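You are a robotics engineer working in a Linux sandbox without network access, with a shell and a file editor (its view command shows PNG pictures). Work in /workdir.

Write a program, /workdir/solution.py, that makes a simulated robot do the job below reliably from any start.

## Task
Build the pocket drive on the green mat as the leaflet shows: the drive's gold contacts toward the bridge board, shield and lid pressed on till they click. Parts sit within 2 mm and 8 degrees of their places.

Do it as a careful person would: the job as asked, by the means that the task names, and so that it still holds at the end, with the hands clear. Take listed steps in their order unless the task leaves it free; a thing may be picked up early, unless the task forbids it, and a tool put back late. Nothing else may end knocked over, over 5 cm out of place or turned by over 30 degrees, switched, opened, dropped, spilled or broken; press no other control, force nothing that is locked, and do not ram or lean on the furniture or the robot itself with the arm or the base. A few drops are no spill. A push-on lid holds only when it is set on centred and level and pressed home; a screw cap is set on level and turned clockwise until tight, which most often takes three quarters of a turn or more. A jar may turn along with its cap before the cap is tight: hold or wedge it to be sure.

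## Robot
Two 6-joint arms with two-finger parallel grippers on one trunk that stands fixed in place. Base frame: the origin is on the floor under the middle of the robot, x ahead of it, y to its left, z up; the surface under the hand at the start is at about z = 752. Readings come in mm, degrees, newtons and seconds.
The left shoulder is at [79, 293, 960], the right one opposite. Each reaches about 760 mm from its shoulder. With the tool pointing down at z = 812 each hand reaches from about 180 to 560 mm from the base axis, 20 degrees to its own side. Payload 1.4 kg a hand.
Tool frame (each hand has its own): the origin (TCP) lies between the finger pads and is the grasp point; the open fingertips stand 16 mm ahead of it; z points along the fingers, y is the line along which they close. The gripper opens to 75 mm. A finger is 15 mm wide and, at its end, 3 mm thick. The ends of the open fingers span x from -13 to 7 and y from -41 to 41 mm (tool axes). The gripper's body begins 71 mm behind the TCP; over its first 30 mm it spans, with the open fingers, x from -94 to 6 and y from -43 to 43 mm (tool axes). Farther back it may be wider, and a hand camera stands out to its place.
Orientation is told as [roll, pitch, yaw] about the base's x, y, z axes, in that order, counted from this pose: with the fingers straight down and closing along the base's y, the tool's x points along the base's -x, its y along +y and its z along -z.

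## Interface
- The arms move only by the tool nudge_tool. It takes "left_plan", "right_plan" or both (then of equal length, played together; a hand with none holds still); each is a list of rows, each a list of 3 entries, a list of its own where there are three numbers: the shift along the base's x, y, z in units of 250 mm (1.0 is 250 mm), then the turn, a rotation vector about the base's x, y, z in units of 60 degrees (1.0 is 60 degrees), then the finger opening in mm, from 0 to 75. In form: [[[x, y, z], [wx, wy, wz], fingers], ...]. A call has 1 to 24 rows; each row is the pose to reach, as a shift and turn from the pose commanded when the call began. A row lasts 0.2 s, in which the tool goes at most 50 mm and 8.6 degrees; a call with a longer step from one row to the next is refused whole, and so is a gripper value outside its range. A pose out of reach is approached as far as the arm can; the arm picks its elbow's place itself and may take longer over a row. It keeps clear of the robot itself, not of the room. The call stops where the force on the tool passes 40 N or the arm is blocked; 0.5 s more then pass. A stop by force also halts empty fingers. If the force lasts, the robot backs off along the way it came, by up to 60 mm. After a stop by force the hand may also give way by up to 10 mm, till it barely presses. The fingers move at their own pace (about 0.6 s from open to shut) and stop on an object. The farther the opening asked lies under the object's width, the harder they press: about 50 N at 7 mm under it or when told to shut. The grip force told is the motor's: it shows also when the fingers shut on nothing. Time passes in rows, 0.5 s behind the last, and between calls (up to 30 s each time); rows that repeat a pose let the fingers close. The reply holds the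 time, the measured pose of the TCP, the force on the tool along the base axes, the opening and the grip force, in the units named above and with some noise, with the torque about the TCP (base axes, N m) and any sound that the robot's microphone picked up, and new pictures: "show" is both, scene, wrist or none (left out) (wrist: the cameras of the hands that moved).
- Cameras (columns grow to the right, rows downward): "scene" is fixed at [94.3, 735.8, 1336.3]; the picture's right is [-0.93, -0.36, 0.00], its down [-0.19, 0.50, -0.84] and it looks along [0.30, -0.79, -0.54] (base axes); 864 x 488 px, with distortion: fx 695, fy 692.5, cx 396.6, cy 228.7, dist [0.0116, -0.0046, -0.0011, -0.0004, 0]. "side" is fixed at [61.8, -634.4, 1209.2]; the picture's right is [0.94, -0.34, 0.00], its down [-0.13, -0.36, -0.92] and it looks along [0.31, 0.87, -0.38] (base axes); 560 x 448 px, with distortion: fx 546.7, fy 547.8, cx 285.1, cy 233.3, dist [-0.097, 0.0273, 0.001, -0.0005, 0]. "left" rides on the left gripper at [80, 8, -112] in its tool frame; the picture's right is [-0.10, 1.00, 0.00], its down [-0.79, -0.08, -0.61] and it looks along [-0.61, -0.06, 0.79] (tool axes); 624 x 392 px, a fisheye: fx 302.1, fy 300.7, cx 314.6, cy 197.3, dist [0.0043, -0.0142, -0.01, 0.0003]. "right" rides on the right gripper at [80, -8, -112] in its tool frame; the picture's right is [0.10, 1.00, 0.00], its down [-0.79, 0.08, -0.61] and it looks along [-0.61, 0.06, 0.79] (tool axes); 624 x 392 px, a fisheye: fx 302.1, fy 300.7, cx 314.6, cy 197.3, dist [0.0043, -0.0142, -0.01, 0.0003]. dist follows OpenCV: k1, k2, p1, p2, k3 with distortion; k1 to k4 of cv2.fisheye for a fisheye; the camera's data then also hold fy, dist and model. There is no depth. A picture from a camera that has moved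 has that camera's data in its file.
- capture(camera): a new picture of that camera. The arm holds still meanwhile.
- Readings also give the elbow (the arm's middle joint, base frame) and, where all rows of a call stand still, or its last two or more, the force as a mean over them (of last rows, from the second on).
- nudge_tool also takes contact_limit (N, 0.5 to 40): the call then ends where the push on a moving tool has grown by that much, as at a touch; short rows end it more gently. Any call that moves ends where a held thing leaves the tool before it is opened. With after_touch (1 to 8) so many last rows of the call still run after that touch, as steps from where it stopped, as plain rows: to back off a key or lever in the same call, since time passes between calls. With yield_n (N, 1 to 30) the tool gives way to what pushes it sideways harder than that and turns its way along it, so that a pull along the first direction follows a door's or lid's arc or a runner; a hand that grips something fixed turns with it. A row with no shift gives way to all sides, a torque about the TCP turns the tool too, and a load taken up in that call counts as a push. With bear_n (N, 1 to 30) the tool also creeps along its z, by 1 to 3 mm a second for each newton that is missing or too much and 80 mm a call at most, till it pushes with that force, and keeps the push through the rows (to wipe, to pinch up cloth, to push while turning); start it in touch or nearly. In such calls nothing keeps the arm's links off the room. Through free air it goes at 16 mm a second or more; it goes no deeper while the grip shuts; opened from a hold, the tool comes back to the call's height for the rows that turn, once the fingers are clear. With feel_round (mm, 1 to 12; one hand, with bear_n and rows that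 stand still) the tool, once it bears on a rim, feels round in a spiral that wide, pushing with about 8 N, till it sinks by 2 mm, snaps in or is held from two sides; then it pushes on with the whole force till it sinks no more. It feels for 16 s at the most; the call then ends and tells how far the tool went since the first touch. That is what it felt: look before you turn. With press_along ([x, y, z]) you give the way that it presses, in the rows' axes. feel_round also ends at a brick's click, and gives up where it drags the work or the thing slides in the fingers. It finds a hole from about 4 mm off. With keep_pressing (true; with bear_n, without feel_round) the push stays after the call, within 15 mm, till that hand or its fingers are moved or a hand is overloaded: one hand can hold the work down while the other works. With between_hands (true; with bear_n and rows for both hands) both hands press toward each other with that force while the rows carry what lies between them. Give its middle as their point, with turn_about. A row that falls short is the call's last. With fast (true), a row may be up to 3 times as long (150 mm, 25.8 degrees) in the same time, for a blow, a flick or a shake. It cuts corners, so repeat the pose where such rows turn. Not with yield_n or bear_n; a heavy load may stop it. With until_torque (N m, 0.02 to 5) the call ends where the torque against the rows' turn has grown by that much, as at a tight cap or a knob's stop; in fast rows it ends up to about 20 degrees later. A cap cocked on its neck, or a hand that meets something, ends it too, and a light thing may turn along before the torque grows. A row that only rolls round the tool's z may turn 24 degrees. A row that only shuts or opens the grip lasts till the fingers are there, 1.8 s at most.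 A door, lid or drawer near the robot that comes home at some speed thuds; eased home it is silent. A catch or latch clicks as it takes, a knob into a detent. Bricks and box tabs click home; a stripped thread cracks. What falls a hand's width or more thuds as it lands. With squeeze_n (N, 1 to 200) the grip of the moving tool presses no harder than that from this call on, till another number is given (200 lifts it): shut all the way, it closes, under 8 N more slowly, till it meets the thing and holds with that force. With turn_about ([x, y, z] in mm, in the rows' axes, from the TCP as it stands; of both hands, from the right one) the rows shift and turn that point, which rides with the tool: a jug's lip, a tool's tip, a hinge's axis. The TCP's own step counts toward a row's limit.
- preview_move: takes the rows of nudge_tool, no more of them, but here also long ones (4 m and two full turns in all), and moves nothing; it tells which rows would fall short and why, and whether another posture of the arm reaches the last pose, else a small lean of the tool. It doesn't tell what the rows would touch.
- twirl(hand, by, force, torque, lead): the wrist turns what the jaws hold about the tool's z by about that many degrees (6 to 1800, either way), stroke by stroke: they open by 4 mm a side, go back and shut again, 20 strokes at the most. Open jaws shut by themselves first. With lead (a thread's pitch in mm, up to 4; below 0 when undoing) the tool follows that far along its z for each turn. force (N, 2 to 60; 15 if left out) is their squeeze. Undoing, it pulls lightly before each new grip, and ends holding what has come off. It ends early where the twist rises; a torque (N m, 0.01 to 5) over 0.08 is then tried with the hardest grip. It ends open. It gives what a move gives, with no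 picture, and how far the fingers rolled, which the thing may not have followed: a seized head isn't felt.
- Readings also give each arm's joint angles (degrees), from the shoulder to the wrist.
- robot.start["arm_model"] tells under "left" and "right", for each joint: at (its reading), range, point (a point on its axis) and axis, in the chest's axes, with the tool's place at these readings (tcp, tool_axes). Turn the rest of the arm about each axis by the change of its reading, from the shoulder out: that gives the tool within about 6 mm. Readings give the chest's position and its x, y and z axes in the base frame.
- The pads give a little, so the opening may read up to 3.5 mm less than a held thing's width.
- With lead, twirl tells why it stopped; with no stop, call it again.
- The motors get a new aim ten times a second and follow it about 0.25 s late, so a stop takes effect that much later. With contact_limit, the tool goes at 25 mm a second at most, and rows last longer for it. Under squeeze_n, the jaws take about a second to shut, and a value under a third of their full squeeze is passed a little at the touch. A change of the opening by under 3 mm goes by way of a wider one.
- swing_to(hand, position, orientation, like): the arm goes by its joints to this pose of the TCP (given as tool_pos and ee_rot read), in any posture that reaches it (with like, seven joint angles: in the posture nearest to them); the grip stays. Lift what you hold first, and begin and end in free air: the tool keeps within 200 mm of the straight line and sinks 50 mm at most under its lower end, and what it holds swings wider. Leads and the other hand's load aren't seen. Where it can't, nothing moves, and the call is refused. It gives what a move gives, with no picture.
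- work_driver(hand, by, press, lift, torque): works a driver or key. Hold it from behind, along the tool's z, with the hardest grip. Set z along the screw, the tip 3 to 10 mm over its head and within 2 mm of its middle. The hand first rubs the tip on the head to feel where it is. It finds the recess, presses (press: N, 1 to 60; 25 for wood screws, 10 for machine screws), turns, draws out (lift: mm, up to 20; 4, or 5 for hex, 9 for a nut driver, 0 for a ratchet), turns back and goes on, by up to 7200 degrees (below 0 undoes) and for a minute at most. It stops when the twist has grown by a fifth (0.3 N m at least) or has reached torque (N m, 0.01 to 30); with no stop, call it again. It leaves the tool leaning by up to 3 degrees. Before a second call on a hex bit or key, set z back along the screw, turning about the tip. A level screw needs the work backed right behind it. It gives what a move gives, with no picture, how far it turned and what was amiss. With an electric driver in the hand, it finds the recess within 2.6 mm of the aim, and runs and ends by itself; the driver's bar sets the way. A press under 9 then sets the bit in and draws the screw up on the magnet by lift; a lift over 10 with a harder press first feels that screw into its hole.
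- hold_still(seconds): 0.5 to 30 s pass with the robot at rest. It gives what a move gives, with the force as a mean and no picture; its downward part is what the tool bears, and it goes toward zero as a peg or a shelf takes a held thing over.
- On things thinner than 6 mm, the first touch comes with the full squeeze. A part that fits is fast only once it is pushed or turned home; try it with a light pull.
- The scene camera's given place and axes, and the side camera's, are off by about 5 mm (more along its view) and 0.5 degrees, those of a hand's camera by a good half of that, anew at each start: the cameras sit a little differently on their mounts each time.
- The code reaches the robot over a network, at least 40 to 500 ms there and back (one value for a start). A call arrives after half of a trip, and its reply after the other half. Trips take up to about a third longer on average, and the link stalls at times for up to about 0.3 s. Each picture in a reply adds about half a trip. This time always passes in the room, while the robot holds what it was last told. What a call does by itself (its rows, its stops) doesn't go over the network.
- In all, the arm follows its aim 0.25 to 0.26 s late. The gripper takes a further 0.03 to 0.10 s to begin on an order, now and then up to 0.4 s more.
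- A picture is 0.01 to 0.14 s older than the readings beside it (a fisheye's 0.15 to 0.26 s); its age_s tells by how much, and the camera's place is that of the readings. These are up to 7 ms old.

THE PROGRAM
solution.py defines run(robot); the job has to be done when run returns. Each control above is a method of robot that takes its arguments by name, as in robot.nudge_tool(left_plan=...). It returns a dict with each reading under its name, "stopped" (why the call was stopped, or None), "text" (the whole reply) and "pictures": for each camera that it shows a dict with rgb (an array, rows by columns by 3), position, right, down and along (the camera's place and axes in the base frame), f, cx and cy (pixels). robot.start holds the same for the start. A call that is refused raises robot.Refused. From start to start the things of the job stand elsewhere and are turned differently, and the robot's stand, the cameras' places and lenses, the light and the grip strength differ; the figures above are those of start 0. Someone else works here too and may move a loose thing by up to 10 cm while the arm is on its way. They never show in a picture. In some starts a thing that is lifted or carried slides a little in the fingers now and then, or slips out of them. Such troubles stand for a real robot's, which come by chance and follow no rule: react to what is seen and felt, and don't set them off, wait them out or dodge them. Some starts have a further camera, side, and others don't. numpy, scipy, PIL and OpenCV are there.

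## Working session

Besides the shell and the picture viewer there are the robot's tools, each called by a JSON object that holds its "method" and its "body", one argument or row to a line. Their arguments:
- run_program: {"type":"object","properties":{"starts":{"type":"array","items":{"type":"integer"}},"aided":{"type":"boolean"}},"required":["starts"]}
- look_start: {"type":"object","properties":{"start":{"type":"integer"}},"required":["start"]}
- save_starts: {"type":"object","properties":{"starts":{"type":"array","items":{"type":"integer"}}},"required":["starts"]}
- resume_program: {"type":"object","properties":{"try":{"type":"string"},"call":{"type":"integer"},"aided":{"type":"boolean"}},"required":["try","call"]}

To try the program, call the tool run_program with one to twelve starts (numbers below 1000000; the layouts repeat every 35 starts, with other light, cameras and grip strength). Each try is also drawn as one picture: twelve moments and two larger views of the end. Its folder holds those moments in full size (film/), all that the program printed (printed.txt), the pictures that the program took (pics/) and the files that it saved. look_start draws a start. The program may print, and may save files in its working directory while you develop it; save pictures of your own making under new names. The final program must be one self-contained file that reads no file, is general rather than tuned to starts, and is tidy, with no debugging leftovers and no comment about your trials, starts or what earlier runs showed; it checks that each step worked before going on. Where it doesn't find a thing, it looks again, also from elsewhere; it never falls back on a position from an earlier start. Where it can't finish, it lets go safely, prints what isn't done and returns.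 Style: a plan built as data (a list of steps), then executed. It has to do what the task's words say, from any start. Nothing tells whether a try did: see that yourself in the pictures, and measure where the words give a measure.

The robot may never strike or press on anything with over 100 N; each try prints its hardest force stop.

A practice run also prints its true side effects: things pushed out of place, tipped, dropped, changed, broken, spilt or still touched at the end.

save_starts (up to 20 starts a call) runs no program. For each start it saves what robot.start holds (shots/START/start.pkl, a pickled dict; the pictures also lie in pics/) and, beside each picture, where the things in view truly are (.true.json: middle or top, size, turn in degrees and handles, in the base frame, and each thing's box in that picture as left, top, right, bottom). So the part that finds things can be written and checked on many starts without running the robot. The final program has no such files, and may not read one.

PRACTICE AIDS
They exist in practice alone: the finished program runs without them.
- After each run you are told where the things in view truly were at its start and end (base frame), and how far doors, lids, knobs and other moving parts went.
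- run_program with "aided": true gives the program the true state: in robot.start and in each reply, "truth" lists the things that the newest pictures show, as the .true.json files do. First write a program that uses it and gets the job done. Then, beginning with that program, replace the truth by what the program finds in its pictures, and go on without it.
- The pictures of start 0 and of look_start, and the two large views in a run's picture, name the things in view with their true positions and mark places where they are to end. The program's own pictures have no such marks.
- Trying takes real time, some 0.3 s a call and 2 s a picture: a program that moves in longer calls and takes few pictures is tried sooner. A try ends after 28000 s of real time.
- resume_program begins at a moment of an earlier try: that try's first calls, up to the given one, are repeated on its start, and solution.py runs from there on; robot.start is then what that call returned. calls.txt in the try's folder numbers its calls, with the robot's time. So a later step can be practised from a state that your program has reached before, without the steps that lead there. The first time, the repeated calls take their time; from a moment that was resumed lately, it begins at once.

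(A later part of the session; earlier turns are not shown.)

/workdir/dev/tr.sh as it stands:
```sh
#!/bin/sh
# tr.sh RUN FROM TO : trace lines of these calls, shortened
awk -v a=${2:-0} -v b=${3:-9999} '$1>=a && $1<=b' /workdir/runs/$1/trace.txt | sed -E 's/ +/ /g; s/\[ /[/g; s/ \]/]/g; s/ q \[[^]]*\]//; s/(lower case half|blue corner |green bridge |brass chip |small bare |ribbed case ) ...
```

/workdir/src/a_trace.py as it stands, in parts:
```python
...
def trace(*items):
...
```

{"method": "run_program", "body": {
  "starts": [111,114,116,124,127,128,131,133,134,135,136,137],
  "aided": true
}}

```text
start 111: the program ran to its end; ended at 446 s after 157 calls; force stops 0; side effects: none; picture: runs/029_start111/film.png
truly, at the start (base frame, mm): lower case half middle [487.0, -7.0, 758.0], turned 61.0 degrees; blue corner bumper middle [594.0, 27.0, 758.0], turned -85.0 degrees; blue corner bumper middle [320.0, 60.0, 758.0], turned -160.0 degrees; blue corner bumper middle [347.0, 94.0, 758.0], turned 35.0 degrees; blue corner bumper middle [301.0, 187.0, 758.0], turned -20.0 degrees; green bridge board middle [460.0, 198.0, 770.0], turned -91.0 degrees; small bare drive middle [530.0, 198.0, 770.0], turned -91.0 degrees; brass chip shield middle [410.0, 200.0, 769.0], turned -91.0 degrees; ribbed case lid middle [361.0, -42.0, 758.0], turned 58.0 degrees; head stack middle [375.0, 373.0, 773.0], turned -90.0 degrees; parts board middle [480.0, 199.0, 761.0], turned -91.0 degrees; parts board middle [375.0, 420.0, 764.0], turned -90.0 degrees; blue magnet yoke middle [375.0, 436.0, 769.0], turned -90.0 degrees; donor board middle [365.0, -285.0, 770.0], turned -90.0 degrees; board rest middle [365.0, -285.0, 759.0], turned -90.0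 degrees; silver magnet yoke middle [375.0, 478.0, 771.0], turned -90.0 degrees
truly, at the end (base frame, mm): lower case half middle [432.0, 67.0, 758.0], turned -30.0 degrees; blue corner bumper middle [441.0, 35.0, 761.0], turned -120.0 degrees; blue corner bumper middle [380.0, 70.0, 761.0], turned 150.0 degrees; blue corner bumper middle [404.0, 110.0, 761.0], turned 60.0 degrees; blue corner bumper middle [464.0, 75.0, 761.0], turned -30.0 degrees; green bridge board middle [469.0, 46.0, 761.0], turned -30.0 degrees; small bare drive middle [423.0, 73.0, 762.0], turned -30.0 degrees; brass chip shield middle [473.0, 53.0, 761.0], turned -31.0 degrees; ribbed case lid middle [432.0, 67.0, 765.0], turned -30.0 degrees; brass thumb screw middle [340.0, -430.0, 773.0], turned -90.0 degrees; head stack middle [375.0, 373.0, 773.0], turned -90.0 degrees; blue magnet yoke middle [375.0, 436.0, 769.0], turned -90.0 degrees; screw rest middle [340.0, -430.0, 759.0], turned -90.0 degrees; parts board middle [375.0, 420.0, 764.0], turned -90.0 degrees; donor board middle [365.0, -285.0, 770.0], turned -90.0 degrees; silver magnet yoke middle [375.0, 478.0, 771.0], turned -90.0 degrees
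The pocket drive is built.

start 114: the program ran to its end; ended at 826 s after 267 calls; force stops 0; side effects: none; picture: runs/029_start114/film.png
truly, at the start (base frame, mm): lower case half middle [577.0, -9.0, 758.0], turned -15.0 degrees; blue corner bumper middle [614.0, 70.0, 758.0], turned -178.0 degrees; blue corner bumper middle [423.0, -48.0, 758.0], turned 81.0 degrees; blue corner bumper middle [343.0, 65.0, 758.0], turned 127.0 degrees; blue corner bumper middle [346.0, -21.0, 758.0], turned -118.0 degrees; green bridge board middle [451.0, 187.0, 770.0], turned -89.0 degrees; small bare drive middle [521.0, 189.0, 770.0], turned -89.0 degrees; brass chip shield middle [401.0, 187.0, 769.0], turned -89.0 degrees; ribbed case lid middle [582.0, -159.0, 758.0], turned -117.0 degrees; parts board middle [471.0, 188.0, 761.0], turned -89.0 degrees; donor board middle [415.0, -285.0, 770.0], turned -90.0 degrees; board rest middle [415.0, -285.0, 759.0], turned -90.0 degrees; head stack middle [425.0, 373.0, 773.0], turned -90.0 degrees; parts board middle [425.0, 420.0, 764.0], turned -90.0 degrees; brass thumb screw middle [390.0, -430.0, 773.0], turned -90.0 degrees; blue magnet yoke middle [425.0, 436.0, 769.0], turned -90.0 degrees
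truly, at the end (base frame, mm): lower case half middle [451.0, 48.0, 758.0], turned -120.0 degrees; blue corner bumper middle [454.0, 99.0, 761.0], turned 60.0 degrees; blue corner bumper middle [419.0, 38.0, 761.0], turned 150.0 degrees; blue corner bumper middle [494.0, 76.0, 761.0], turned -29.0 degrees; blue corner bumper middle [459.0, 15.0, 761.0], turned -120.0 degrees; green bridge board middle [430.0, 10.0, 761.0], turned -120.0 degrees; small bare drive middle [456.0, 56.0, 762.0], turned -120.0 degrees; brass chip shield middle [437.0, 7.0, 761.0], turned -120.0 degrees; ribbed case lid middle [451.0, 47.0, 765.0], turned -120.0 degrees; brass thumb screw middle [390.0, -430.0, 773.0], turned -90.0 degrees; head stack middle [425.0, 373.0, 773.0], turned -90.0 degrees; screw rest middle [390.0, -430.0, 759.0], turned -90.0 degrees; blue magnet yoke middle [425.0, 436.0, 769.0], turned -90.0 degrees; donor board middle [415.0, -285.0, 770.0], turned -90.0 degrees; parts board middle [425.0, 420.0, 764.0], turned -90.0 degrees; silver magnet yoke middle [425.0, 478.0, 771.0], turned -90.0 degrees
bridge board onto its pins: the bridge board does not sit in the fingers as it should
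bumper 2 into its pocket: the bumper is not where it was
bumper 4 into its pocket: the bumper does not sit in the fingers as it should
The pocket drive is built.

start 116: the program ran to its end; ended at 799 s after 245 calls; force stops 0; side effects: none; picture: runs/029_start116/film.png
truly, at the start (base frame, mm): lower case half middle [591.0, 109.0, 758.0], turned 96.0 degrees; blue corner bumper middle [445.0, 81.0, 758.0], turned -73.0 degrees; blue corner bumper middle [367.0, 46.0, 758.0], turned -5.0 degrees; blue corner bumper middle [441.0, -47.0, 758.0], turned 15.0 degrees; blue corner bumper middle [409.0, 111.0, 758.0], turned -27.0 degrees; green bridge board middle [436.0, 256.0, 770.0], turned -96.0 degrees; small bare drive middle [505.0, 250.0, 770.0], turned -96.0 degrees; brass chip shield middle [386.0, 262.0, 769.0], turned -96.0 degrees; ribbed case lid middle [568.0, -46.0, 758.0], turned -51.0 degrees; parts board middle [456.0, 255.0, 761.0], turned -96.0 degrees; donor board middle [365.0, -235.0, 770.0], turned -90.0 degrees; board rest middle [365.0, -235.0, 759.0], turned -90.0 degrees; head stack middle [375.0, 423.0, 773.0], turned -90.0 degrees; burnt board middle [550.0, -230.0, 756.0], turned -90.0 degrees; brass thumb screw middle [340.0, -380.0, 773.0], turned -90.0 degrees; parts board middle [375.0, 470.0, 764.0], turned -90.0 degrees
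truly, at the end (base frame, mm): lower case half middle [340.0, -45.0, 758.0], turned 60.0 degrees; blue corner bumper middle [298.0, -73.0, 761.0], turned 150.0 degrees; blue corner bumper middle [338.0, -97.0, 761.0], turned -119.0 degrees; blue corner bumper middle [332.0, -12.0, 761.0], turned 60.0 degrees; blue corner bumper middle [373.0, -35.0, 761.0], turned -30.0 degrees; green bridge board middle [362.0, -7.0, 761.0], turned 61.0 degrees; small bare drive middle [335.0, -55.0, 762.0], turned 60.0 degrees; brass chip shield middle [355.0, -4.0, 761.0], turned -29.0 degrees; ribbed case lid middle [340.0, -45.0, 764.0], turned 60.0 degrees; brass thumb screw middle [340.0, -380.0, 773.0], turned -90.0 degrees; head stack middle [375.0, 423.0, 773.0], turned -90.0 degrees; screw rest middle [340.0, -380.0, 759.0], turned -90.0 degrees; blue magnet yoke middle [375.0, 486.0, 769.0], turned -90.0 degrees; parts board middle [375.0, 470.0, 764.0], turned -90.0 degrees; donor board middle [365.0, -235.0, 770.0], turned -90.0 degrees; silver magnet yoke middle [375.0, 528.0, 771.0], turned -90.0 degrees
bumper 1 into its pocket: the case is not where it was
drive between the bumpers, contacts toward the board: the drive does not go into its place
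The pocket drive is built.

start 124: the program ran to its end; ended at 664 s after 216 calls; force stops 0; side effects: none; picture: runs/029_start124/film.png
truly, at the start (base frame, mm): lower case half middle [386.0, -25.0, 758.0], turned 116.0 degrees; blue corner bumper middle [673.0, 206.0, 758.0], turned -128.0 degrees; blue corner bumper middle [434.0, 240.0, 758.0], turned -102.0 degrees; blue corner bumper middle [349.0, 66.0, 758.0], turned -12.0 degrees; blue corner bumper middle [478.0, -63.0, 758.0], turned 146.0 degrees; green bridge board middle [463.0, 136.0, 770.0], turned -77.0 degrees; small bare drive middle [531.0, 152.0, 770.0], turned -77.0 degrees; brass chip shield middle [414.0, 126.0, 769.0], turned -77.0 degrees; ribbed case lid middle [555.0, -34.0, 758.0], turned -106.0 degrees; white air filter middle [400.0, 550.0, 760.0], turned -100.0 degrees; silver magnet yoke middle [425.0, 428.0, 771.0], turned -90.0 degrees; blue magnet yoke middle [425.0, 386.0, 769.0], turned -90.0 degrees; parts board middle [425.0, 370.0, 764.0], turned -90.0 degrees; head stack middle [425.0, 323.0, 773.0], turned -90.0 degrees; donor board middle [415.0, -335.0, 770.0], turned -90.0 degrees; board rest middle [415.0, -335.0, 759.0], turned -90.0 degrees
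truly, at the end (base frame, mm): lower case half middle [387.0, -28.0, 758.0], turned 116.0 degrees; blue corner bumper middle [398.0, 4.0, 761.0], turned 25.0 degrees; blue corner bumper middle [428.0, -60.0, 761.0], turned -64.0 degrees; blue corner bumper middle [356.0, -16.0, 761.0], turned 116.0 degrees; blue corner bumper middle [386.0, -79.0, 761.0], turned -154.0 degrees; green bridge board middle [369.0, 11.0, 761.0], turned 115.0 degrees; small bare drive middle [392.0, -38.0, 762.0], turned 116.0 degrees; brass chip shield middle [362.0, 7.0, 761.0], turned -65.0 degrees; ribbed case lid middle [387.0, -28.0, 764.0], turned 115.0 degrees; donor board middle [415.0, -335.0, 770.0], turned -90.0 degrees; brass thumb screw middle [390.0, -480.0, 773.0], turned -90.0 degrees; blue magnet yoke middle [425.0, 386.0, 769.0], turned -90.0 degrees; head stack middle [425.0, 323.0, 773.0], turned -90.0 degrees; silver magnet yoke middle [425.0, 428.0, 771.0], turned -90.0 degrees; board rest middle [415.0, -335.0, 759.0], turned -90.0 degrees; parts board middle [425.0, 370.0, 764.0], turned -90.0 degrees
bumper 3 into its pocket: the bumper does not sit in the fingers as it should
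The pocket drive is built.

start 127: the program ran to its end; ended at 537 s after 182 calls; force stops 0; side effects: none; picture: runs/029_start127/film.png
truly, at the start (base frame, mm): lower case half middle [603.0, -140.0, 758.0], turned 96.0 degrees; blue corner bumper middle [541.0, -155.0, 758.0], turned 23.0 degrees; blue corner bumper middle [299.0, -92.0, 758.0], turned 164.0 degrees; blue corner bumper middle [549.0, 103.0, 758.0], turned 81.0 degrees; blue corner bumper middle [569.0, -42.0, 758.0], turned 118.0 degrees; green bridge board middle [359.0, 91.0, 770.0], turned -96.0 degrees; small bare drive middle [428.0, 85.0, 770.0], turned -96.0 degrees; brass chip shield middle [309.0, 97.0, 769.0], turned -96.0 degrees; ribbed case lid middle [435.0, -87.0, 758.0], turned -155.0 degrees; parts board middle [379.0, 90.0, 761.0], turned -96.0 degrees; donor board middle [365.0, -335.0, 770.0], turned -90.0 degrees; head stack middle [375.0, 323.0, 773.0], turned -90.0 degrees; board rest middle [365.0, -335.0, 759.0], turned -90.0 degrees; parts board middle [375.0, 370.0, 764.0], turned -90.0 degrees; blue magnet yoke middle [375.0, 386.0, 769.0], turned -90.0 degrees; silver magnet yoke middle [375.0, 428.0, 771.0], turned -90.0 degrees
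truly, at the end (base frame, mm): lower case half middle [333.0, -23.0, 758.0], turned 180.0 degrees; blue corner bumper middle [309.0, 0.0, 761.0], turned 90.0 degrees; blue corner bumper middle [379.0, -47.0, 761.0], turned -90.0 degrees; blue corner bumper middle [379.0, -1.0, 761.0], turned 0.0 degrees; blue corner bumper middle [309.0, -46.0, 761.0], turned -180.0 degrees; green bridge board middle [290.0, -24.0, 761.0], turned 180.0 degrees; small bare drive middle [343.0, -23.0, 762.0], turned 180.0 degrees; brass chip shield middle [291.0, -32.0, 761.0], turned 180.0 degrees; ribbed case lid middle [333.0, -23.0, 764.0], turned 180.0 degrees; donor board middle [365.0, -335.0, 770.0], turned -90.0 degrees; blue magnet yoke middle [375.0, 386.0, 769.0], turned -90.0 degrees; brass thumb screw middle [340.0, -480.0, 773.0], turned -90.0 degrees; head stack middle [375.0, 323.0, 773.0], turned -90.0 degrees; silver magnet yoke middle [375.0, 428.0, 771.0], turned -90.0 degrees; parts board middle [375.0, 370.0, 764.0], turned -90.0 degrees; board rest middle [365.0, -335.0, 759.0], turned -90.0 degrees
bring the case within reach: the right arm stopped: stopped in row 4 (right hand): the held thing left the tool; the com
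The pocket drive is built.

start 128: the program ran to its end; ended at 697 s after 223 calls; force stops 0; side effects: none; picture: runs/029_start128/film.png
truly, at the start (base frame, mm): lower case half middle [426.0, -101.0, 758.0], turned 14.0 degrees; blue corner bumper middle [529.0, -203.0, 758.0], turned -99.0 degrees; blue corner bumper middle [273.0, -132.0, 758.0], turned -165.0 degrees; blue corner bumper middle [325.0, -55.0, 758.0], turned -61.0 degrees; blue corner bumper middle [354.0, 163.0, 758.0], turned -22.0 degrees; green bridge board middle [377.0, 69.0, 770.0], turned -85.0 degrees; small bare drive middle [446.0, 76.0, 770.0], turned -85.0 degrees; brass chip shield middle [327.0, 64.0, 769.0], turned -85.0 degrees; ribbed case lid middle [383.0, -241.0, 758.0], turned 90.0 degrees; parts board middle [397.0, 71.0, 761.0], turned -85.0 degrees; donor board middle [315.0, -385.0, 770.0], turned -90.0 degrees; board rest middle [315.0, -385.0, 759.0], turned -90.0 degrees; head stack middle [325.0, 273.0, 773.0], turned -90.0 degrees; burnt board middle [500.0, -380.0, 756.0], turned -90.0 degrees; parts board middle [325.0, 320.0, 764.0], turned -90.0 degrees; blue magnet yoke middle [325.0, 336.0, 769.0], turned -90.0 degrees
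truly, at the end (base frame, mm): lower case half middle [426.0, -101.0, 758.0], turned 14.0 degrees; blue corner bumper middle [376.0, -90.0, 761.0], turned 104.0 degrees; blue corner bumper middle [455.0, -118.0, 761.0], turned -76.0 degrees; blue corner bumper middle [444.0, -73.0, 761.0], turned 14.0 degrees; blue corner bumper middle [387.0, -135.0, 761.0], turned -167.0 degrees; green bridge board middle [468.0, -91.0, 761.0], turned 14.0 degrees; small bare drive middle [416.0, -103.0, 762.0], turned 14.0 degrees; brass chip shield middle [465.0, -84.0, 761.0], turned 14.0 degrees; ribbed case lid middle [426.0, -101.0, 764.0], turned 14.0 degrees; donor board middle [315.0, -385.0, 770.0], turned -90.0 degrees; silver magnet yoke middle [325.0, 378.0, 771.0], turned -90.0 degrees; blue magnet yoke middle [325.0, 336.0, 769.0], turned -90.0 degrees; board rest middle [315.0, -385.0, 759.0], turned -90.0 degrees; parts board middle [325.0, 320.0, 764.0], turned -90.0 degrees; head stack middle [325.0, 273.0, 773.0], turned -90.0 degrees; white air filter middle [300.0, 500.0, 760.0], turned -100.0 degrees
bumper 4 into its pocket: the fingers did not close on the bumper as they should
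drive between the bumpers, contacts toward the board: the fingers did not close on the drive as they should
The pocket drive is built.

start 131: the program ran to its end; ended at 535 s after 166 calls; force stops 0; side effects: none; picture: runs/029_start131/film.png
truly, at the start (base frame, mm): lower case half middle [563.0, -3.0, 758.0], turned 29.0 degrees; blue corner bumper middle [340.0, -29.0, 758.0], turned -3.0 degrees; blue corner bumper middle [352.0, 4.0, 758.0], turned 117.0 degrees; blue corner bumper middle [329.0, 85.0, 758.0], turned -90.0 degrees; blue corner bumper middle [580.0, -89.0, 758.0], turned -151.0 degrees; green bridge board middle [452.0, 194.0, 770.0], turned -80.0 degrees; small bare drive middle [521.0, 206.0, 770.0], turned -80.0 degrees; brass chip shield middle [402.0, 186.0, 769.0], turned -80.0 degrees; ribbed case lid middle [393.0, -176.0, 758.0], turned 159.0 degrees; donor board middle [365.0, -285.0, 770.0], turned -90.0 degrees; parts board middle [471.0, 198.0, 761.0], turned -80.0 degrees; board rest middle [365.0, -285.0, 759.0], turned -90.0 degrees; head stack middle [375.0, 373.0, 773.0], turned -90.0 degrees; burnt board middle [550.0, -280.0, 756.0], turned -90.0 degrees; brass thumb screw middle [340.0, -430.0, 773.0], turned -90.0 degrees; parts board middle [375.0, 420.0, 764.0], turned -90.0 degrees
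truly, at the end (base frame, mm): lower case half middle [420.0, 42.0, 758.0], turned -30.0 degrees; blue corner bumper middle [392.0, 85.0, 761.0], turned 60.0 degrees; blue corner bumper middle [369.0, 45.0, 761.0], turned 150.0 degrees; blue corner bumper middle [453.0, 50.0, 761.0], turned -30.0 degrees; blue corner bumper middle [430.0, 10.0, 761.0], turned -120.0 degrees; green bridge board middle [458.0, 20.0, 761.0], turned -30.0 degrees; small bare drive middle [411.0, 47.0, 762.0], turned -30.0 degrees; brass chip shield middle [461.0, 28.0, 761.0], turned -30.0 degrees; ribbed case lid middle [420.0, 42.0, 764.0], turned -30.0 degrees; brass thumb screw middle [340.0, -430.0, 773.0], turned -90.0 degrees; head stack middle [375.0, 373.0, 773.0], turned -90.0 degrees; blue magnet yoke middle [375.0, 436.0, 769.0], turned -90.0 degrees; screw rest middle [340.0, -430.0, 759.0], turned -90.0 degrees; donor board middle [365.0, -285.0, 770.0], turned -90.0 degrees; parts board middle [375.0, 420.0, 764.0], turned -90.0 degrees; silver magnet yoke middle [375.0, 478.0, 771.0], turned -90.0 degrees
The pocket drive is built.

start 133: the program ran to its end; ended at 1663 s after 505 calls; force stops 0; side effects: none; picture: runs/029_start133/film.png
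truly, at the start (base frame, mm): lower case half middle [331.0, -99.0, 758.0], turned -99.0 degrees; blue corner bumper middle [302.0, 6.0, 758.0], turned 178.0 degrees; blue corner bumper middle [516.0, -53.0, 758.0], turned 18.0 degrees; blue corner bumper middle [331.0, -204.0, 758.0], turned 58.0 degrees; blue corner bumper middle [455.0, -86.0, 758.0], turned -167.0 degrees; green bridge board middle [417.0, 82.0, 770.0], turned -107.0 degrees; small bare drive middle [485.0, 62.0, 770.0], turned -107.0 degrees; brass chip shield middle [370.0, 97.0, 769.0], turned -107.0 degrees; ribbed case lid middle [446.0, -184.0, 758.0], turned 54.0 degrees; silver magnet yoke middle [325.0, 378.0, 771.0], turned -90.0 degrees; white air filter middle [300.0, 500.0, 760.0], turned -100.0 degrees; blue magnet yoke middle [325.0, 336.0, 769.0], turned -90.0 degrees; parts board middle [325.0, 320.0, 764.0], turned -90.0 degrees; head stack middle [325.0, 273.0, 773.0], turned -90.0 degrees; donor board middle [315.0, -385.0, 770.0], turned -90.0 degrees; board rest middle [315.0, -385.0, 759.0], turned -90.0 degrees
truly, at the end (base frame, mm): lower case half middle [336.0, -75.0, 758.0], turned 120.0 degrees; blue corner bumper middle [344.0, -42.0, 761.0], turned 30.0 degrees; blue corner bumper middle [379.0, -103.0, 761.0], turned -61.0 degrees; blue corner bumper middle [303.0, -65.0, 761.0], turned 120.0 degrees; blue corner bumper middle [338.0, -126.0, 761.0], turned -150.0 degrees; green bridge board middle [315.0, -37.0, 761.0], turned 120.0 degrees; small bare drive middle [340.0, -84.0, 762.0], turned 120.0 degrees; brass chip shield middle [308.0, -42.0, 761.0], turned 119.0 degrees; ribbed case lid middle [336.0, -75.0, 764.0], turned 120.0 degrees; donor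 board middle [315.0, -385.0, 770.0], turned -90.0 degrees; silver magnet yoke middle [325.0, 378.0, 771.0], turned -90.0 degrees; blue magnet yoke middle [325.0, 336.0, 769.0], turned -90.0 degrees; board rest middle [315.0, -385.0, 759.0], turned -90.0 degrees; parts board middle [325.0, 320.0, 764.0], turned -90.0 degrees; head stack middle [325.0, 273.0, 773.0], turned -90.0 degrees; brass thumb screw middle [290.0, -530.0, 773.0], turned -90.0 degrees
drive between the bumpers, contacts toward the board: the drive does not sit in the fingers as it should
drive between the bumpers, contacts toward the board: the drive does not sit in the fingers as it should
drive between the bumpers, contacts toward the board: the drive does not sit in the fingers as it should
drive between the bumpers, contacts toward the board: the drive does not sit in the fingers as it should
drive between the bumpers, contacts toward the board: the drive does not sit in the fingers as it should
drive between the bumpers, contacts toward the board: the drive does not sit in the fingers as it should
drive between the bumpers, contacts toward the board: the drive does not sit in the fingers as it should
drive between the bumpers, contacts toward the board: the drive does not sit in the fingers as it should
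drive between the bumpers, contacts toward the board: the drive does not sit in the fingers as it should
drive between the bumpers, contacts toward the board: the drive does not sit in the fingers as it should
drive between the bumpers, contacts toward the board: the drive does not sit in the fingers as it should
drive between the bumpers, contacts toward the board: the drive does not sit in the fingers as it should
drive between the bumpers, contacts toward the board: the drive does not sit in the fingers as it should
lid on: the right arm stopped: stopped in row 7 (right hand): the held thing left the tool; the commanded pose is now th
The pocket drive is built.

start 134: the program ran to its end; ended at 443 s after 154 calls; force stops 0; side effects: none; picture: runs/029_start134/film.png
truly, at the start (base frame, mm): lower case half middle [440.0, 114.0, 758.0], turned 124.0 degrees; blue corner bumper middle [331.0, 300.0, 758.0], turned 120.0 degrees; blue corner bumper middle [453.0, 339.0, 758.0], turned 173.0 degrees; blue corner bumper middle [344.0, 11.0, 758.0], turned 96.0 degrees; blue corner bumper middle [393.0, -64.0, 758.0], turned 111.0 degrees; green bridge board middle [447.0, 258.0, 770.0], turned -91.0 degrees; small bare drive middle [517.0, 258.0, 770.0], turned -91.0 degrees; brass chip shield middle [397.0, 260.0, 769.0], turned -91.0 degrees; ribbed case lid middle [551.0, -65.0, 758.0], turned -86.0 degrees; blue magnet yoke middle [375.0, 486.0, 769.0], turned -90.0 degrees; donor board middle [365.0, -235.0, 770.0], turned -90.0 degrees; silver magnet yoke middle [375.0, 528.0, 771.0], turned -90.0 degrees; head stack middle [375.0, 423.0, 773.0], turned -90.0 degrees; board rest middle [365.0, -235.0, 759.0], turned -90.0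 degrees; parts board middle [375.0, 470.0, 764.0], turned -90.0 degrees; white air filter middle [350.0, 650.0, 760.0], turned -100.0 degrees
truly, at the end (base frame, mm): lower case half middle [440.0, 113.0, 758.0], turned 124.0 degrees; blue corner bumper middle [407.0, 120.0, 761.0], turned 124.0 degrees; blue corner bumper middle [446.0, 61.0, 761.0], turned -146.0 degrees; blue corner bumper middle [445.0, 146.0, 761.0], turned 34.0 degrees; blue corner bumper middle [484.0, 87.0, 761.0], turned -56.0 degrees; green bridge board middle [415.0, 148.0, 761.0], turned 123.0 degrees; small bare drive middle [445.0, 104.0, 762.0], turned 124.0 degrees; brass chip shield middle [409.0, 143.0, 761.0], turned -146.0 degrees; ribbed case lid middle [440.0, 112.0, 765.0], turned 124.0 degrees; brass thumb screw middle [340.0, -380.0, 773.0], turned -90.0 degrees; head stack middle [375.0, 423.0, 773.0], turned -90.0 degrees; screw rest middle [340.0, -380.0, 759.0], turned -90.0 degrees; blue magnet yoke middle [375.0, 486.0, 769.0], turned -90.0 degrees; parts board middle [375.0, 470.0, 764.0], turned -90.0 degrees; donor board middle [365.0, -235.0, 770.0], turned -90.0 degrees; silver magnet yoke middle [375.0, 528.0, 771.0], turned -90.0 degrees
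The pocket drive is built.

start 135: the program ran to its end; ended at 574 s after 210 calls; force stops 0; side effects: none; picture: runs/029_start135/film.png
truly, at the start (base frame, mm): lower case half middle [451.0, 26.0, 758.0], turned 43.0 degrees; blue corner bumper middle [536.0, 61.0, 758.0], turned 87.0 degrees; blue corner bumper middle [406.0, -166.0, 758.0], turned 125.0 degrees; blue corner bumper middle [422.0, -74.0, 758.0], turned -117.0 degrees; blue corner bumper middle [442.0, -127.0, 758.0], turned -45.0 degrees; green bridge board middle [265.0, 178.0, 770.0], turned -82.0 degrees; small bare drive middle [334.0, 189.0, 770.0], turned -82.0 degrees; brass chip shield middle [215.0, 171.0, 769.0], turned -82.0 degrees; ribbed case lid middle [307.0, -56.0, 758.0], turned 80.0 degrees; parts board middle [285.0, 181.0, 761.0], turned -82.0 degrees; donor board middle [265.0, -285.0, 770.0], turned -90.0 degrees; board rest middle [265.0, -285.0, 759.0], turned -90.0 degrees; burnt board middle [450.0, -280.0, 756.0], turned -90.0 degrees; head stack middle [275.0, 373.0, 773.0], turned -90.0 degrees; brass thumb screw middle [240.0, -430.0, 773.0], turned -90.0 degrees; screw rest middle [240.0, -430.0, 759.0], turned -90.0 degrees
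truly, at the end (base frame, mm): lower case half middle [409.0, 71.0, 758.0], turned -59.0 degrees; blue corner bumper middle [441.0, 62.0, 761.0], turned -59.0 degrees; blue corner bumper middle [365.0, 99.0, 761.0], turned 120.0 degrees; blue corner bumper middle [402.0, 38.0, 761.0], turned -149.0 degrees; blue corner bumper middle [405.0, 122.0, 761.0], turned 32.0 degrees; green bridge board middle [431.0, 34.0, 761.0], turned -59.0 degrees; small bare drive middle [403.0, 80.0, 762.0], turned -58.0 degrees; brass chip shield middle [437.0, 39.0, 761.0], turned -58.0 degrees; ribbed case lid middle [409.0, 71.0, 764.0], turned -59.0 degrees; head stack middle [275.0, 373.0, 773.0], turned -90.0 degrees; brass thumb screw middle [240.0, -430.0, 773.0], turned -90.0 degrees; blue magnet yoke middle [275.0, 436.0, 769.0], turned -90.0 degrees; parts board middle [275.0, 420.0, 764.0], turned -90.0 degrees; silver magnet yoke middle [275.0, 478.0, 771.0], turned -90.0 degrees; donor board middle [265.0, -285.0, 770.0], turned -90.0 degrees; screw rest middle [240.0, -430.0, 759.0], turned -90.0 degrees
bring the case within reach: the left arm stopped: stopped in row 18 (left hand): the held thing left the tool; the comm
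The pocket drive is built.

start 136: the program ran to its end; ended at 454 s after 163 calls; force stops 0; side effects: none; picture: runs/029_start136/film.png
truly, at the start (base frame, mm): lower case half middle [272.0, -28.0, 758.0], turned 74.0 degrees; blue corner bumper middle [313.0, 115.0, 758.0], turned -178.0 degrees; blue corner bumper middle [414.0, 32.0, 758.0], turned -96.0 degrees; blue corner bumper middle [262.0, 61.0, 758.0], turned -29.0 degrees; blue corner bumper middle [462.0, 20.0, 758.0], turned -113.0 degrees; green bridge board middle [427.0, 143.0, 770.0], turned -78.0 degrees; small bare drive middle [495.0, 158.0, 770.0], turned -78.0 degrees; brass chip shield middle [378.0, 133.0, 769.0], turned -78.0 degrees; ribbed case lid middle [445.0, -95.0, 758.0], turned -46.0 degrees; parts board middle [446.0, 148.0, 761.0], turned -78.0 degrees; head stack middle [325.0, 373.0, 773.0], turned -90.0 degrees; donor board middle [315.0, -285.0, 770.0], turned -90.0 degrees; board rest middle [315.0, -285.0, 759.0], turned -90.0 degrees; parts board middle [325.0, 420.0, 764.0], turned -90.0 degrees; blue magnet yoke middle [325.0, 436.0, 769.0], turned -90.0 degrees; clear service cover middle [495.0, 420.0, 773.0], turned -90.0 degrees
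truly, at the end (base frame, mm): lower case half middle [270.0, -31.0, 758.0], turned 74.0 degrees; blue corner bumper middle [280.0, -82.0, 761.0], turned -106.0 degrees; blue corner bumper middle [299.0, -14.0, 761.0], turned -16.0 degrees; blue corner bumper middle [254.0, -2.0, 761.0], turned 74.0 degrees; blue corner bumper middle [235.0, -69.0, 761.0], turned 164.0 degrees; green bridge board middle [282.0, 10.0, 761.0], turned 74.0 degrees; small bare drive middle [266.0, -42.0, 762.0], turned 74.0 degrees; brass chip shield middle [274.0, 12.0, 761.0], turned -106.0 degrees; ribbed case lid middle [270.0, -31.0, 764.0], turned 74.0 degrees; brass thumb screw middle [290.0, -430.0, 773.0], turned -90.0 degrees; head stack middle [325.0, 373.0, 773.0], turned -90.0 degrees; blue magnet yoke middle [325.0, 436.0, 769.0], turned -90.0 degrees; parts board middle [325.0, 420.0, 764.0], turned -90.0 degrees; screw rest middle [290.0, -430.0, 759.0], turned -90.0 degrees; donor board middle [315.0, -285.0, 770.0], turned -90.0 degrees; silver magnet yoke middle [325.0, 478.0, 771.0], turned -90.0 degrees
The pocket drive is built.

start 137: the program ran to its end; ended at 488 s after 170 calls; force stops 0; side effects: none; picture: runs/029_start137/film.png
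truly, at the start (base frame, mm): lower case half middle [466.0, 57.0, 758.0], turned 179.0 degrees; blue corner bumper middle [336.0, -46.0, 758.0], turned -149.0 degrees; blue corner bumper middle [302.0, -113.0, 758.0], turned -112.0 degrees; blue corner bumper middle [244.0, -57.0, 758.0], turned -54.0 degrees; blue corner bumper middle [450.0, -25.0, 758.0], turned 67.0 degrees; green bridge board middle [378.0, 201.0, 770.0], turned -87.0 degrees; small bare drive middle [448.0, 206.0, 770.0], turned -87.0 degrees; brass chip shield middle [328.0, 199.0, 769.0], turned -87.0 degrees; ribbed case lid middle [497.0, -115.0, 758.0], turned -140.0 degrees; parts board middle [398.0, 203.0, 761.0], turned -87.0 degrees; donor board middle [315.0, -285.0, 770.0], turned -90.0 degrees; board rest middle [315.0, -285.0, 759.0], turned -90.0 degrees; head stack middle [325.0, 373.0, 773.0], turned -90.0 degrees; burnt board middle [500.0, -280.0, 756.0], turned -90.0 degrees; parts board middle [325.0, 420.0, 764.0], turned -90.0 degrees; blue magnet yoke middle [325.0, 436.0, 769.0], turned -90.0 degrees
truly, at the end (base frame, mm): lower case half middle [368.0, 36.0, 758.0], turned 150.0 degrees; blue corner bumper middle [396.0, -8.0, 761.0], turned -120.0 degrees; blue corner bumper middle [419.0, 32.0, 761.0], turned -31.0 degrees; blue corner bumper middle [336.0, 28.0, 761.0], turned 150.0 degrees; blue corner bumper middle [359.0, 68.0, 761.0], turned 59.0 degrees; green bridge board middle [331.0, 57.0, 761.0], turned 149.0 degrees; small bare drive middle [377.0, 30.0, 762.0], turned 150.0 degrees; brass chip shield middle [327.0, 50.0, 761.0], turned 150.0 degrees; ribbed case lid middle [368.0, 36.0, 764.0], turned 149.0 degrees; brass thumb screw middle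 [290.0, -430.0, 773.0], turned -90.0 degrees; head stack middle [325.0, 373.0, 773.0], turned -90.0 degrees; blue magnet yoke middle [325.0, 436.0, 769.0], turned -90.0 degrees; screw rest middle [290.0, -430.0, 759.0], turned -90.0 degrees; parts board middle [325.0, 420.0, 764.0], turned -90.0 degrees; donor board middle [315.0, -285.0, 770.0], turned -90.0 degrees; silver magnet yoke middle [325.0, 478.0, 771.0], turned -90.0 degrees
The pocket drive is built.
```

```bash
cd /workdir; grep -h "TROUBLE" runs/029_start133/trace.txt | cut -c1-60 | head -20 | tr '\n' ';'; echo; grep -E "held drive" runs/029_start133/trace.txt | awk '{print $1, $(NF-1), $NF}' | tr '\n' ';' | cut -c1-1500; echo; for r in runs/02[89]*; do echo -n "$(basename $r) "; grep "held drive" $r/trace.txt | awk '{s+=$(NF-1); if($(NF-1)>m)m=$(NF-1); n++} END{printf "%.2f %.2f; ", s/n, m}'; done
```

```text
139 TROUBLE the drive does not sit in the fingers as it shou;162 TROUBLE the drive does not sit in the fingers as it shou;190 TROUBLE the drive does not sit in the fingers as it shou;213 TROUBLE the drive does not sit in the fingers as it shou;236 TROUBLE the drive does not sit in the fingers as it shou;259 TROUBLE the drive does not sit in the fingers as it shou;283 TROUBLE the drive does not sit in the fingers as it shou;307 TROUBLE the drive does not sit in the fingers as it shou;334 TROUBLE the drive does not sit in the fingers as it shou;358 TROUBLE the drive does not sit in the fingers as it shou;381 TROUBLE the drive does not sit in the fingers as it shou;405 TROUBLE the drive does not sit in the fingers as it shou;432 TROUBLE the drive does not sit in the fingers as it shou;474 TROUBLE the right arm stopped: stopped in row 7 (right h;
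132 0.43 0.88;134 0.55 0.89;135 0.58 0.89;136 0.57 0.89;137 0.59 0.89;138 0.59 0.89;139 0.62 0.88;142 0.47 0.89;160 0.45 0.90;161 0.60 0.90;162 0.60 0.90;165 0.49 0.90;185 0.45 0.91;186 0.57 0.91;187 0.59 0.91;188 0.60 0.91;189 0.60 0.91;190 0.60 0.91;193 0.48 0.91;211 0.46 0.90;212 0.59 0.90;213 0.61 0.90;216 0.49 0.90;234 0.47 0.90;235 0.60 0.90;236 0.61 0.90;239 0.49 0.90;257 0.45 0.90;258 0.58 0.90;259 0.61 0.90;262 0.47 0.90;280 0.46 0.90;281 0.58 0.90;282 0.60 0.90;283 0.60 0.90;286 0.48 0.90;304 0.47 0.90;305 0.59 0.90;306 0.60 0.90;307 0.60 0.90;310 0.49 0.90;328 0.46 0.90;329 0.52 0.93;330 0.55 0.93;331 0.55 0.93;332 0.55 0.93;333 0.58 0.93;334 0.60 0.93;337 0.48 0.93;356 0.45 0.90;357 0.59 0.90;358 0.61 0.90;361 0.48 0.90;379 0.45 0.90;380 0.59 0.90;381 0.60 0.90;384 0.47 0.90;402 0.46 0.90;403 0.59 0.90;404 0.60 0.90;405 0.61 0.90;408 0.48 0.90;426 0.48 0.90;427 0.56 0.93;428 0.56 0.93;429 0.58 0.93;430 0.58 0.93;431 0.59 0.93;432 0.61 0.93;435 0.47 0.93;455 0.46 0.90;456 0.56 0.92;457 0.58 0.92;458 0.59 0.92;459 0.59 0.92;460 0.59 0.93;

028_start71 0.55 0.60; 028_start73 0.31 0.41; 028_start74 0.42 0.48; 028_start75 0.49 0.55; 028_start77 0.52 0.55; 028_start78 0.33 0.41; 028_start82 0.50 0.52; 028_start83 0.40 0.46; 028_start85 028_start88 0.47 0.50; 028_start90 0.29 0.33; 028_start97 0.39 0.54; 029_start111 0.26 0.35; 029_start114 0.45 0.48; 029_start116 0.39 0.45; 029_start124 0.49 0.53; 029_start127 0.46 0.51; 029_start128 0.35 0.47; 029_start131 0.30 0.38; 029_start133 0.54 0.62; 029_start134 0.50 0.54; 029_start135 0.28 0.33; 029_start136 0.44 0.49; 029_start137 0.46 0.52; awk: cmd. line:1: fatal: division by zero attempted
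```

```bash
cd /workdir/dev && S=3 BOX="(150,40,480,280)" python show.py 029_start133 139 139p && echo ok
```

```text
ok
```

View /workdir/view/s1.png

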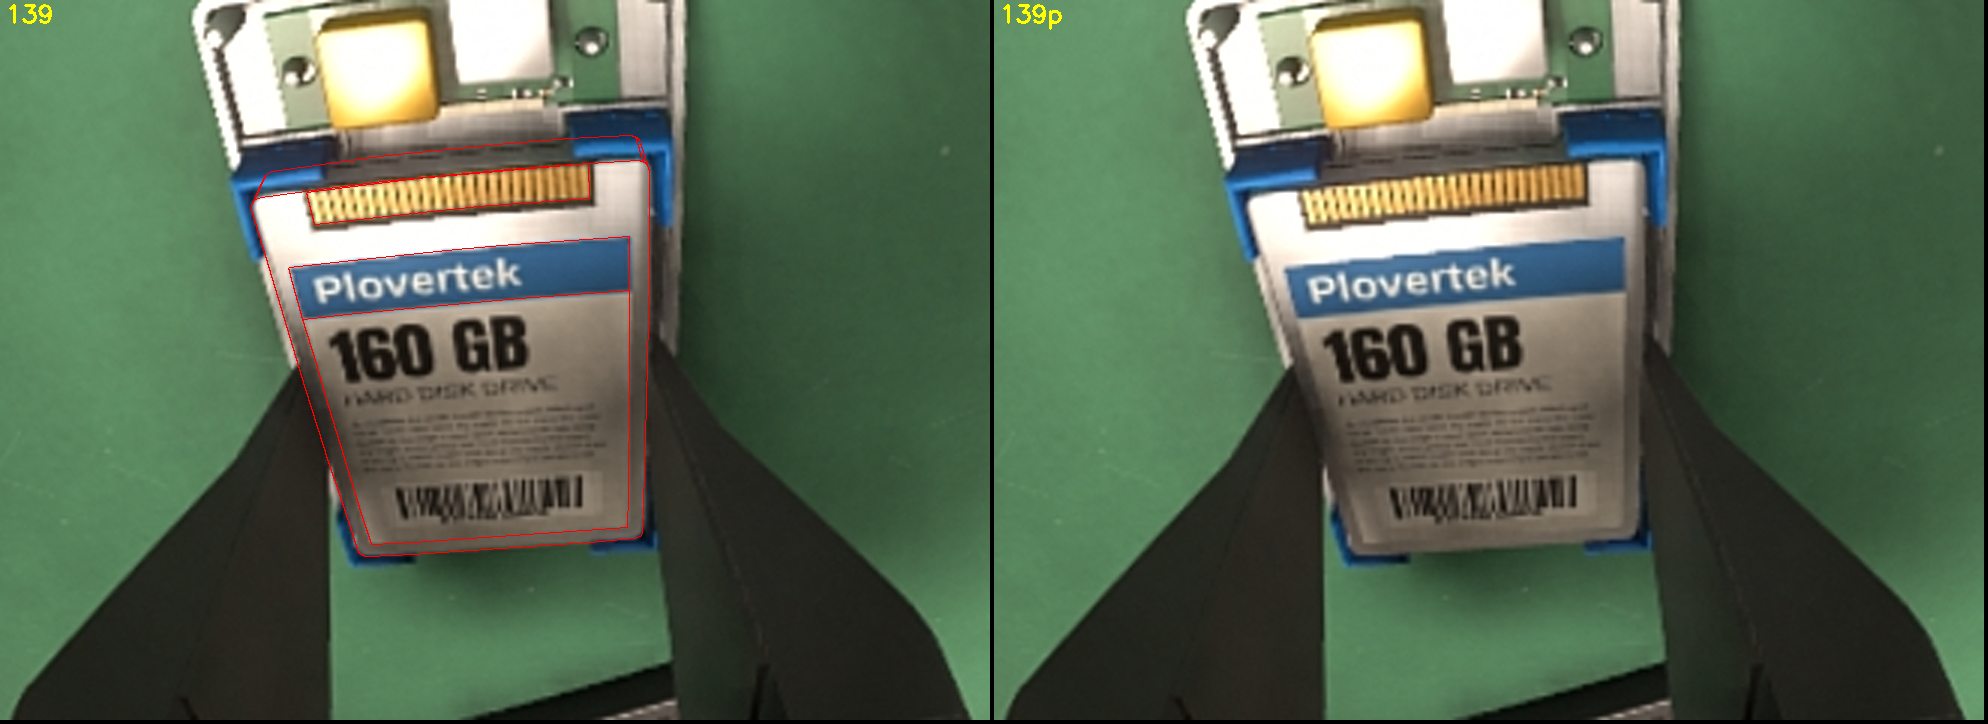

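```bash
cd /workdir && cat > dev/t90.py <<'EOF'
import glob,re,collections,numpy as np,sys
D=collections.defaultdict(list)
for d in sorted(sum((glob.glob(f'/workdir/runs/{p}*') for p in sys.argv[1:]),[])):
    per=collections.defaultdict(list)
    for l in open(d+'/trace.txt'):
        m=re.match(r'\d+ (update|held) ([a-z ]+) \[.*\] (?:[\d.]+ )?([\d.]+) ([\d.]+)$',l.strip())
        if m: per[m[1],m[2]].append(float(m[3]))
        m=re.match(r'\d+ not measured ([a-z ]+) \(([\d.]+) ([\d.]+) (\w+)',l.strip())
        if m: print(d[-12:],l.strip()[:70])
        m=re.match(r'\d+\s+view ([a-z ]+) \(0 0 1\) \[.*\] ([\d.]+) (\w+)',l.strip())
        if m: per['view',m[1]].append(float(m[2]))
    for k,v in per.items(): D[k].append((np.median(v),max(v)))
for k,v in sorted(D.items()):
    v=np.array(v); print(k,'medians',np.sort(v[:,0])[[0,len(v)//2,-2,-1]].round(2),'max',np.sort(v[:,1])[-6:])
EOF
python dev/t90.py 028 029
```

```text
/028_start71 133 not measured case (0.49 0.93 True)
/028_start75 83 not measured bumper (0.91 1.00 False)
029_start114 129 not measured bumper (0.84 1.00 False)
029_start128 86 not measured bumper (0.97 1.00 False)
029_start134 118 not measured lid (0.76 1.00 False)
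029_start135 11 not measured lid (0.99 0.84 False)
('held', 'bridge board') medians [0.29 0.36 0.41 0.44] max [0.43 0.46 0.46 0.47 0.5  0.53]
('held', 'bumper') medians [0.24 0.29 0.32 0.32] max [0.49 0.5  0.55 0.56 0.63 0.75]
('held', 'case') medians [0.23 0.29 0.46 0.49] max [0.36 0.36 0.44 0.47 0.49 0.5 ]
('held', 'chip shield') medians [0.28 0.39 0.52 0.58] max [0.51 0.51 0.52 0.55 0.58 0.6 ]
('held', 'drive') medians [0.26 0.44 0.56 0.58] max [0.54 0.54 0.55 0.55 0.6  0.62]
('held', 'lid') medians [0.24 0.34 0.42 0.42] max [0.47 0.48 0.49 0.53 0.54 0.56]
('update', 'bridge board') medians [0.2  0.27 0.36 0.37] max [0.31 0.33 0.35 0.36 0.37 0.42]
('update', 'bumper') medians [0.28 0.35 0.41 0.42] max [0.51 0.51 0.52 0.53 0.61 0.61]
('update', 'case') medians [0.23 0.31 0.34 0.34] max [0.44 0.44 0.44 0.46 0.46 0.52]
('update', 'chip shield') medians [0.19 0.32 0.41 0.42] max [0.36 0.37 0.39 0.41 0.42 0.42]
('update', 'drive') medians [0.2  0.25 0.29 0.36] max [0.36 0.36 0.37 0.37 0.37 0.45]
('update', 'lid') medians [0.18 0.22 0.32 0.34] max [0.38 0.39 0.42 0.42 0.43 0.43]
('view', 'bridge board') medians [0.35 0.44 0.53 0.58] max [0.58 0.59 0.6  0.61 0.62 0.63]
('view', 'bumper') medians [0.39 0.5  0.57 0.57] max [0.66 0.67 0.67 0.68 0.69 0.71]
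('view', 'case') medians [0.23 0.26 0.3  0.37] max [0.27 0.3  0.31 0.31 0.32 0.47]Traceback (most recent call last):
  File "/workdir/dev/t90.py", line 14, in <module>
    v=np.array(v); print(k,'medians',np.sort(v[:,0])[[0,len(v)//2,-2,-1]].round(2),'max',np.sort(v[:,1])[-6:])
                                     ~~~~~~~~~~~~~~~^^^^^^^^^^^^^^^^^^^^^
IndexError: index -2 is out of bounds for axis 0 with size 1
```

```bash
cd /workdir && grep -H "TROUBLE" runs/029_start{114,116,124,128}/trace.txt | cut -c6-100; n=$(grep TROUBLE runs/029_start114/trace.txt | head -1 | cut -d' ' -f1); W=150 V="found|identify" dev/tr.sh 029_start114 $((n-6)) $((n))
```

```text
029_start114/trace.txt:69 TROUBLE the bridge board does not sit in the fingers as it should 
029_start114/trace.txt:129 TROUBLE the bumper is not where it was 
029_start114/trace.txt:181 TROUBLE the bumper does not sit in the fingers as it should 
029_start116/trace.txt:56 TROUBLE the case is not where it was 
029_start116/trace.txt:171 TROUBLE the drive does not go into its place 
029_start124/trace.txt:94 TROUBLE the bumper does not sit in the fingers as it should 
029_start128/trace.txt:107 TROUBLE the fingers did not close on the bumper as they should 
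029_start128/trace.txt:160 TROUBLE the fingers did not close on the drive as they should 
63 . l 261.30 [431.9 27.2 809.5 -120.1] miss [-0.2 -0.4 2.1] F [-0.4 0.4 0.5] w 73.00 0.10 PIC 
63 update case [0.53 -1.36 0.11 -0.24 0.45 -0.] 1.13 0.33 0.87
63 ===== bridge board onto its pins
63 move left bridge board [3.9 -7.8 4.8 0. 0. 90.] [429.15 9.38 756.2 0. 0. -119.78] 1.18 True
64 . l 268.50 [441.2 183.9 792.4 1.4] miss [0.2 0.4 1.5] F [-0.4 -0.4 0.7] w 73.00 0.10 PIC 
64 update case [-1.27 1.45 -1.2 -0.09 -0.15 -0.02] 2.76 0.14 1.00
64 update drive [0.98 1.59 -0.54 0.78 0.12 0.05] 5.43 0.24 0.99
64 update bridge board [0.18 1.08 -1.33 0.77 0.23 -0.06] 1.96 0.23 1.00
64 pick bridge board [449.36 186.73 766.02 0.03 -0.02 -88.62] moved 1.24 0.18
64 truth board 451,187 y-89 t0 z14
65 . l 271.60 [440.2 184. 792.7 1.6] miss [0.3 0.4 0.6] F [-0.4 1.1 0.1] w 24.70 0.10 
66 . l 273.40 [442. 182.6 771.9 1.3] miss [0.3 0. 2.1] F [-0.1 -0.4 1.4] w 24.70 0.00 
67 . l 274.80 [442.2 182.3 770.7 1.6] miss [0.5 -0.3 0.9] F [2.1 -0.9 0.7] w 11.40 31.50 
67 gripped [0.57 -0.36 -0.14 0. 0.03 0.19] 11.40 12.70
68 . l 276.00 [441.1 182.5 781.9 1.6] miss [-0.6 0. -1.9] F [0.8 -0.1 -1.5] w 11.40 30.80 PIC 
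68 held bridge board [-0.01 3.27 -0. -0. 0. 0.44] 0.41 0.55
69 . l 279.50 [444.2 57.9 774.5 -29.8] miss [-1. -0.2 1.4] F [-0.5 1. 1.] w 11.40 30.70 PIC 
69 held bridge board [-0.25 3.29 -0. -0. -0. 0.47] 0.41 0.55
69 TROUBLE the bridge board does not sit in the fingers as it should 
```

```bash
cd /workdir && W=150 V="found|identify|update" dev/tr.sh 029_start114 176 184;  W=150 V="found|identify|update" dev/tr.sh 029_start124 88 97; cd dev; S=4 BOX="(230,80,400,230)" C=4 python show.py 029_start114 68 69 181 181p; cp ../view/s1.png ../view/s2.png; S=4 BOX="(230,80,400,230)" C=4 python show.py 029_start124 93 93p 94 94p; python -c "
import cv2,numpy as np
cv2.imwrite('/workdir/view/s1.png',cv2.resize(np.vstack([cv2.imread('/workdir/view/s2.png'),cv2.imread('/workdir/view/s1.png')]),None,fx=.7,fy=.7,interpolation=cv2.INTER_AREA))"
```

```text
176 . l 572.60 [595.7 68.8 775.9 2.8] miss [-1.2 -0.2 1.5] F [-2.4 0.6 1.2] w 75.20 0.10 PIC 
176 pick bumper [612.31 69.6 752. -0. 0. -177.25] moved 0.40 0.47
176 truth bumper 614,70 y-178 t0 z0 | bumper in 24.7,-22.7 y-90 t0 z2 | bumper in -45.7,23.2 y91 t0 z2 | bumper in 24.6,23.4 y0 t0 z2
177 . l 575.80 [596.6 69.6 773.9 3.3] miss [-0.3 -0.6 0.3] F [0.2 -0.2 -0.1] w 25.00 0.10 
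178 . l 577.60 [607.5 69.3 758.3 2.7] miss [-1.6 -0.2 1.9] F [-0.2 0.2 0.9] w 25.00 0.00 
179 . l 579.80 [609.3 69.3 758.5 2.8] miss [-0.3 -0.3 2.2] F [-0.1 -0.1 -0.1] w 25.00 0.10 
180 . l 581.00 [610.4 68.6 757.5 3.1] miss [0.9 -1. 1.2] F [-4. 2. 1.3] w 12.40 26.40 
180 gripped [1.41 -0.93 -0.74 -0.17 -0.34 0.37] 12.40 13.00
181 . l 582.20 [609.4 69. 767.5 3.] miss [-0.1 -0.5 -2.8] F [0.8 -0.2 -0.6] w 12.20 26.70 PIC 
181 held bumper [-3.59 -0.07 0. 0. -0. -0.06] 0.26 0.48
181 TROUBLE the bumper does not sit in the fingers as it should 
182 . l 583.90 [609.4 68.9 767.4 3.] miss [-0. -0.6 -2.6] F [-0.2 -1.3 -2.1] w 12.40 26.30 
183 . l 584.90 [610. 68.8 791.9 3.] miss [0.5 -0.5 -2.5] F [-1.7 -0.1 -0.8] w 12.40 26.20 
184 . l 588.70 [429.7 -64.9 778.4 -29.6] miss [0.3 -0.9 0.8] F [-1. -0.2 0.9] w 12.40 26.20 PIC 
184 held bumper [-3.4 0.03 0. -0. -0. -0.14] 0.11 0.49
88 . l 281.60 [440.8 243.9 813.1 -101.9] miss [0.1 -0.8 1.3] F [-0.4 0. 1.2] w 74.80 0.00 
89 . l 283.30 [440.4 244.4 780.7 -101.9] miss [-0.4 -0.7 0.9] F [0.5 0.3 0.5] w 74.80 0.00 PIC 
89 pick bumper [433.78 241.38 752. 0. 0. -102.03] moved 0.17 0.18
89 truth bumper 673,206 y-128 t0 z0 | bumper 434,240 y-102 t0 z0 | bumper in 23.9,22.6 y-1 t0 z2 | bumper in -45.4,23.2 y90 t0 z2
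90 . l 286.80 [440.6 245.5 779.6 -101.8] miss [-0.3 0.2 0.1] F [0.4 0.5 -0.6] w 15.10 0.00 
91 . l 288.90 [441.4 248.8 760.5 -102.] miss [0.1 0.7 1.5] F [-0.4 0.4 1.5] w 13.90 0.00 
92 . l 291.30 [441.6 248.5 760.4 -102.] miss [0.5 0.7 1.6] F [-0.3 0.2 3.6] w 13.90 0.50 
93 . l 293.20 [441.1 249.3 760.4 -102.] miss [-0. 1.5 1.6] F [-0.7 0.1 2.1] w 1.20 29.90 
93 gripped [-1.63 -0.04 0.85 0.1 0.79 0.02] 1.20 2.05
94 . l 294.60 [441.2 249.1 771.4 -102.] miss [0.1 1.4 -1.4] F [1.4 0.5 -1.6] w 1.20 29.40 PIC 
94 held bumper [0.51 -0.17 0. 0. -0. -0.08] 0.75 0.15
94 TROUBLE the bumper does not sit in the fingers as it should 
95 . l 296.60 [441.2 249.1 771.5 -102.] miss [0.2 1.4 -1.3] F [0.7 0.1 -1.1] w 1.20 29.20 
96 . l 297.90 [441. 248.3 791.9 -102.1] miss [0.1 0.8 -1.3] F [0.2 1.4 -1.6] w 1.20 29.20 
97 . l 303.60 [346.5 82.5 794.9 29.6] miss [0.1 2.1 0.3] F [0.3 -0.1 -0.2] w 1.20 29.60 Traceback (most recent call last):
  File "/workdir/dev/show.py", line 19, in <module>
    v=picture(run,c)
  File "/workdir/dev/show.py", line 12, in picture
    if not os.environ.get('BACK'): calls=sorted({int(l.split()[0]) for l in open(f'/workdir/runs/{run}/trace.txt') if ' PIC' in l}); return loadpic(fs[calls.index(call)])
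                                                                                                                                                       ~~~~~~~~~~~^^^^^^
ValueError: 93 is not in list
```

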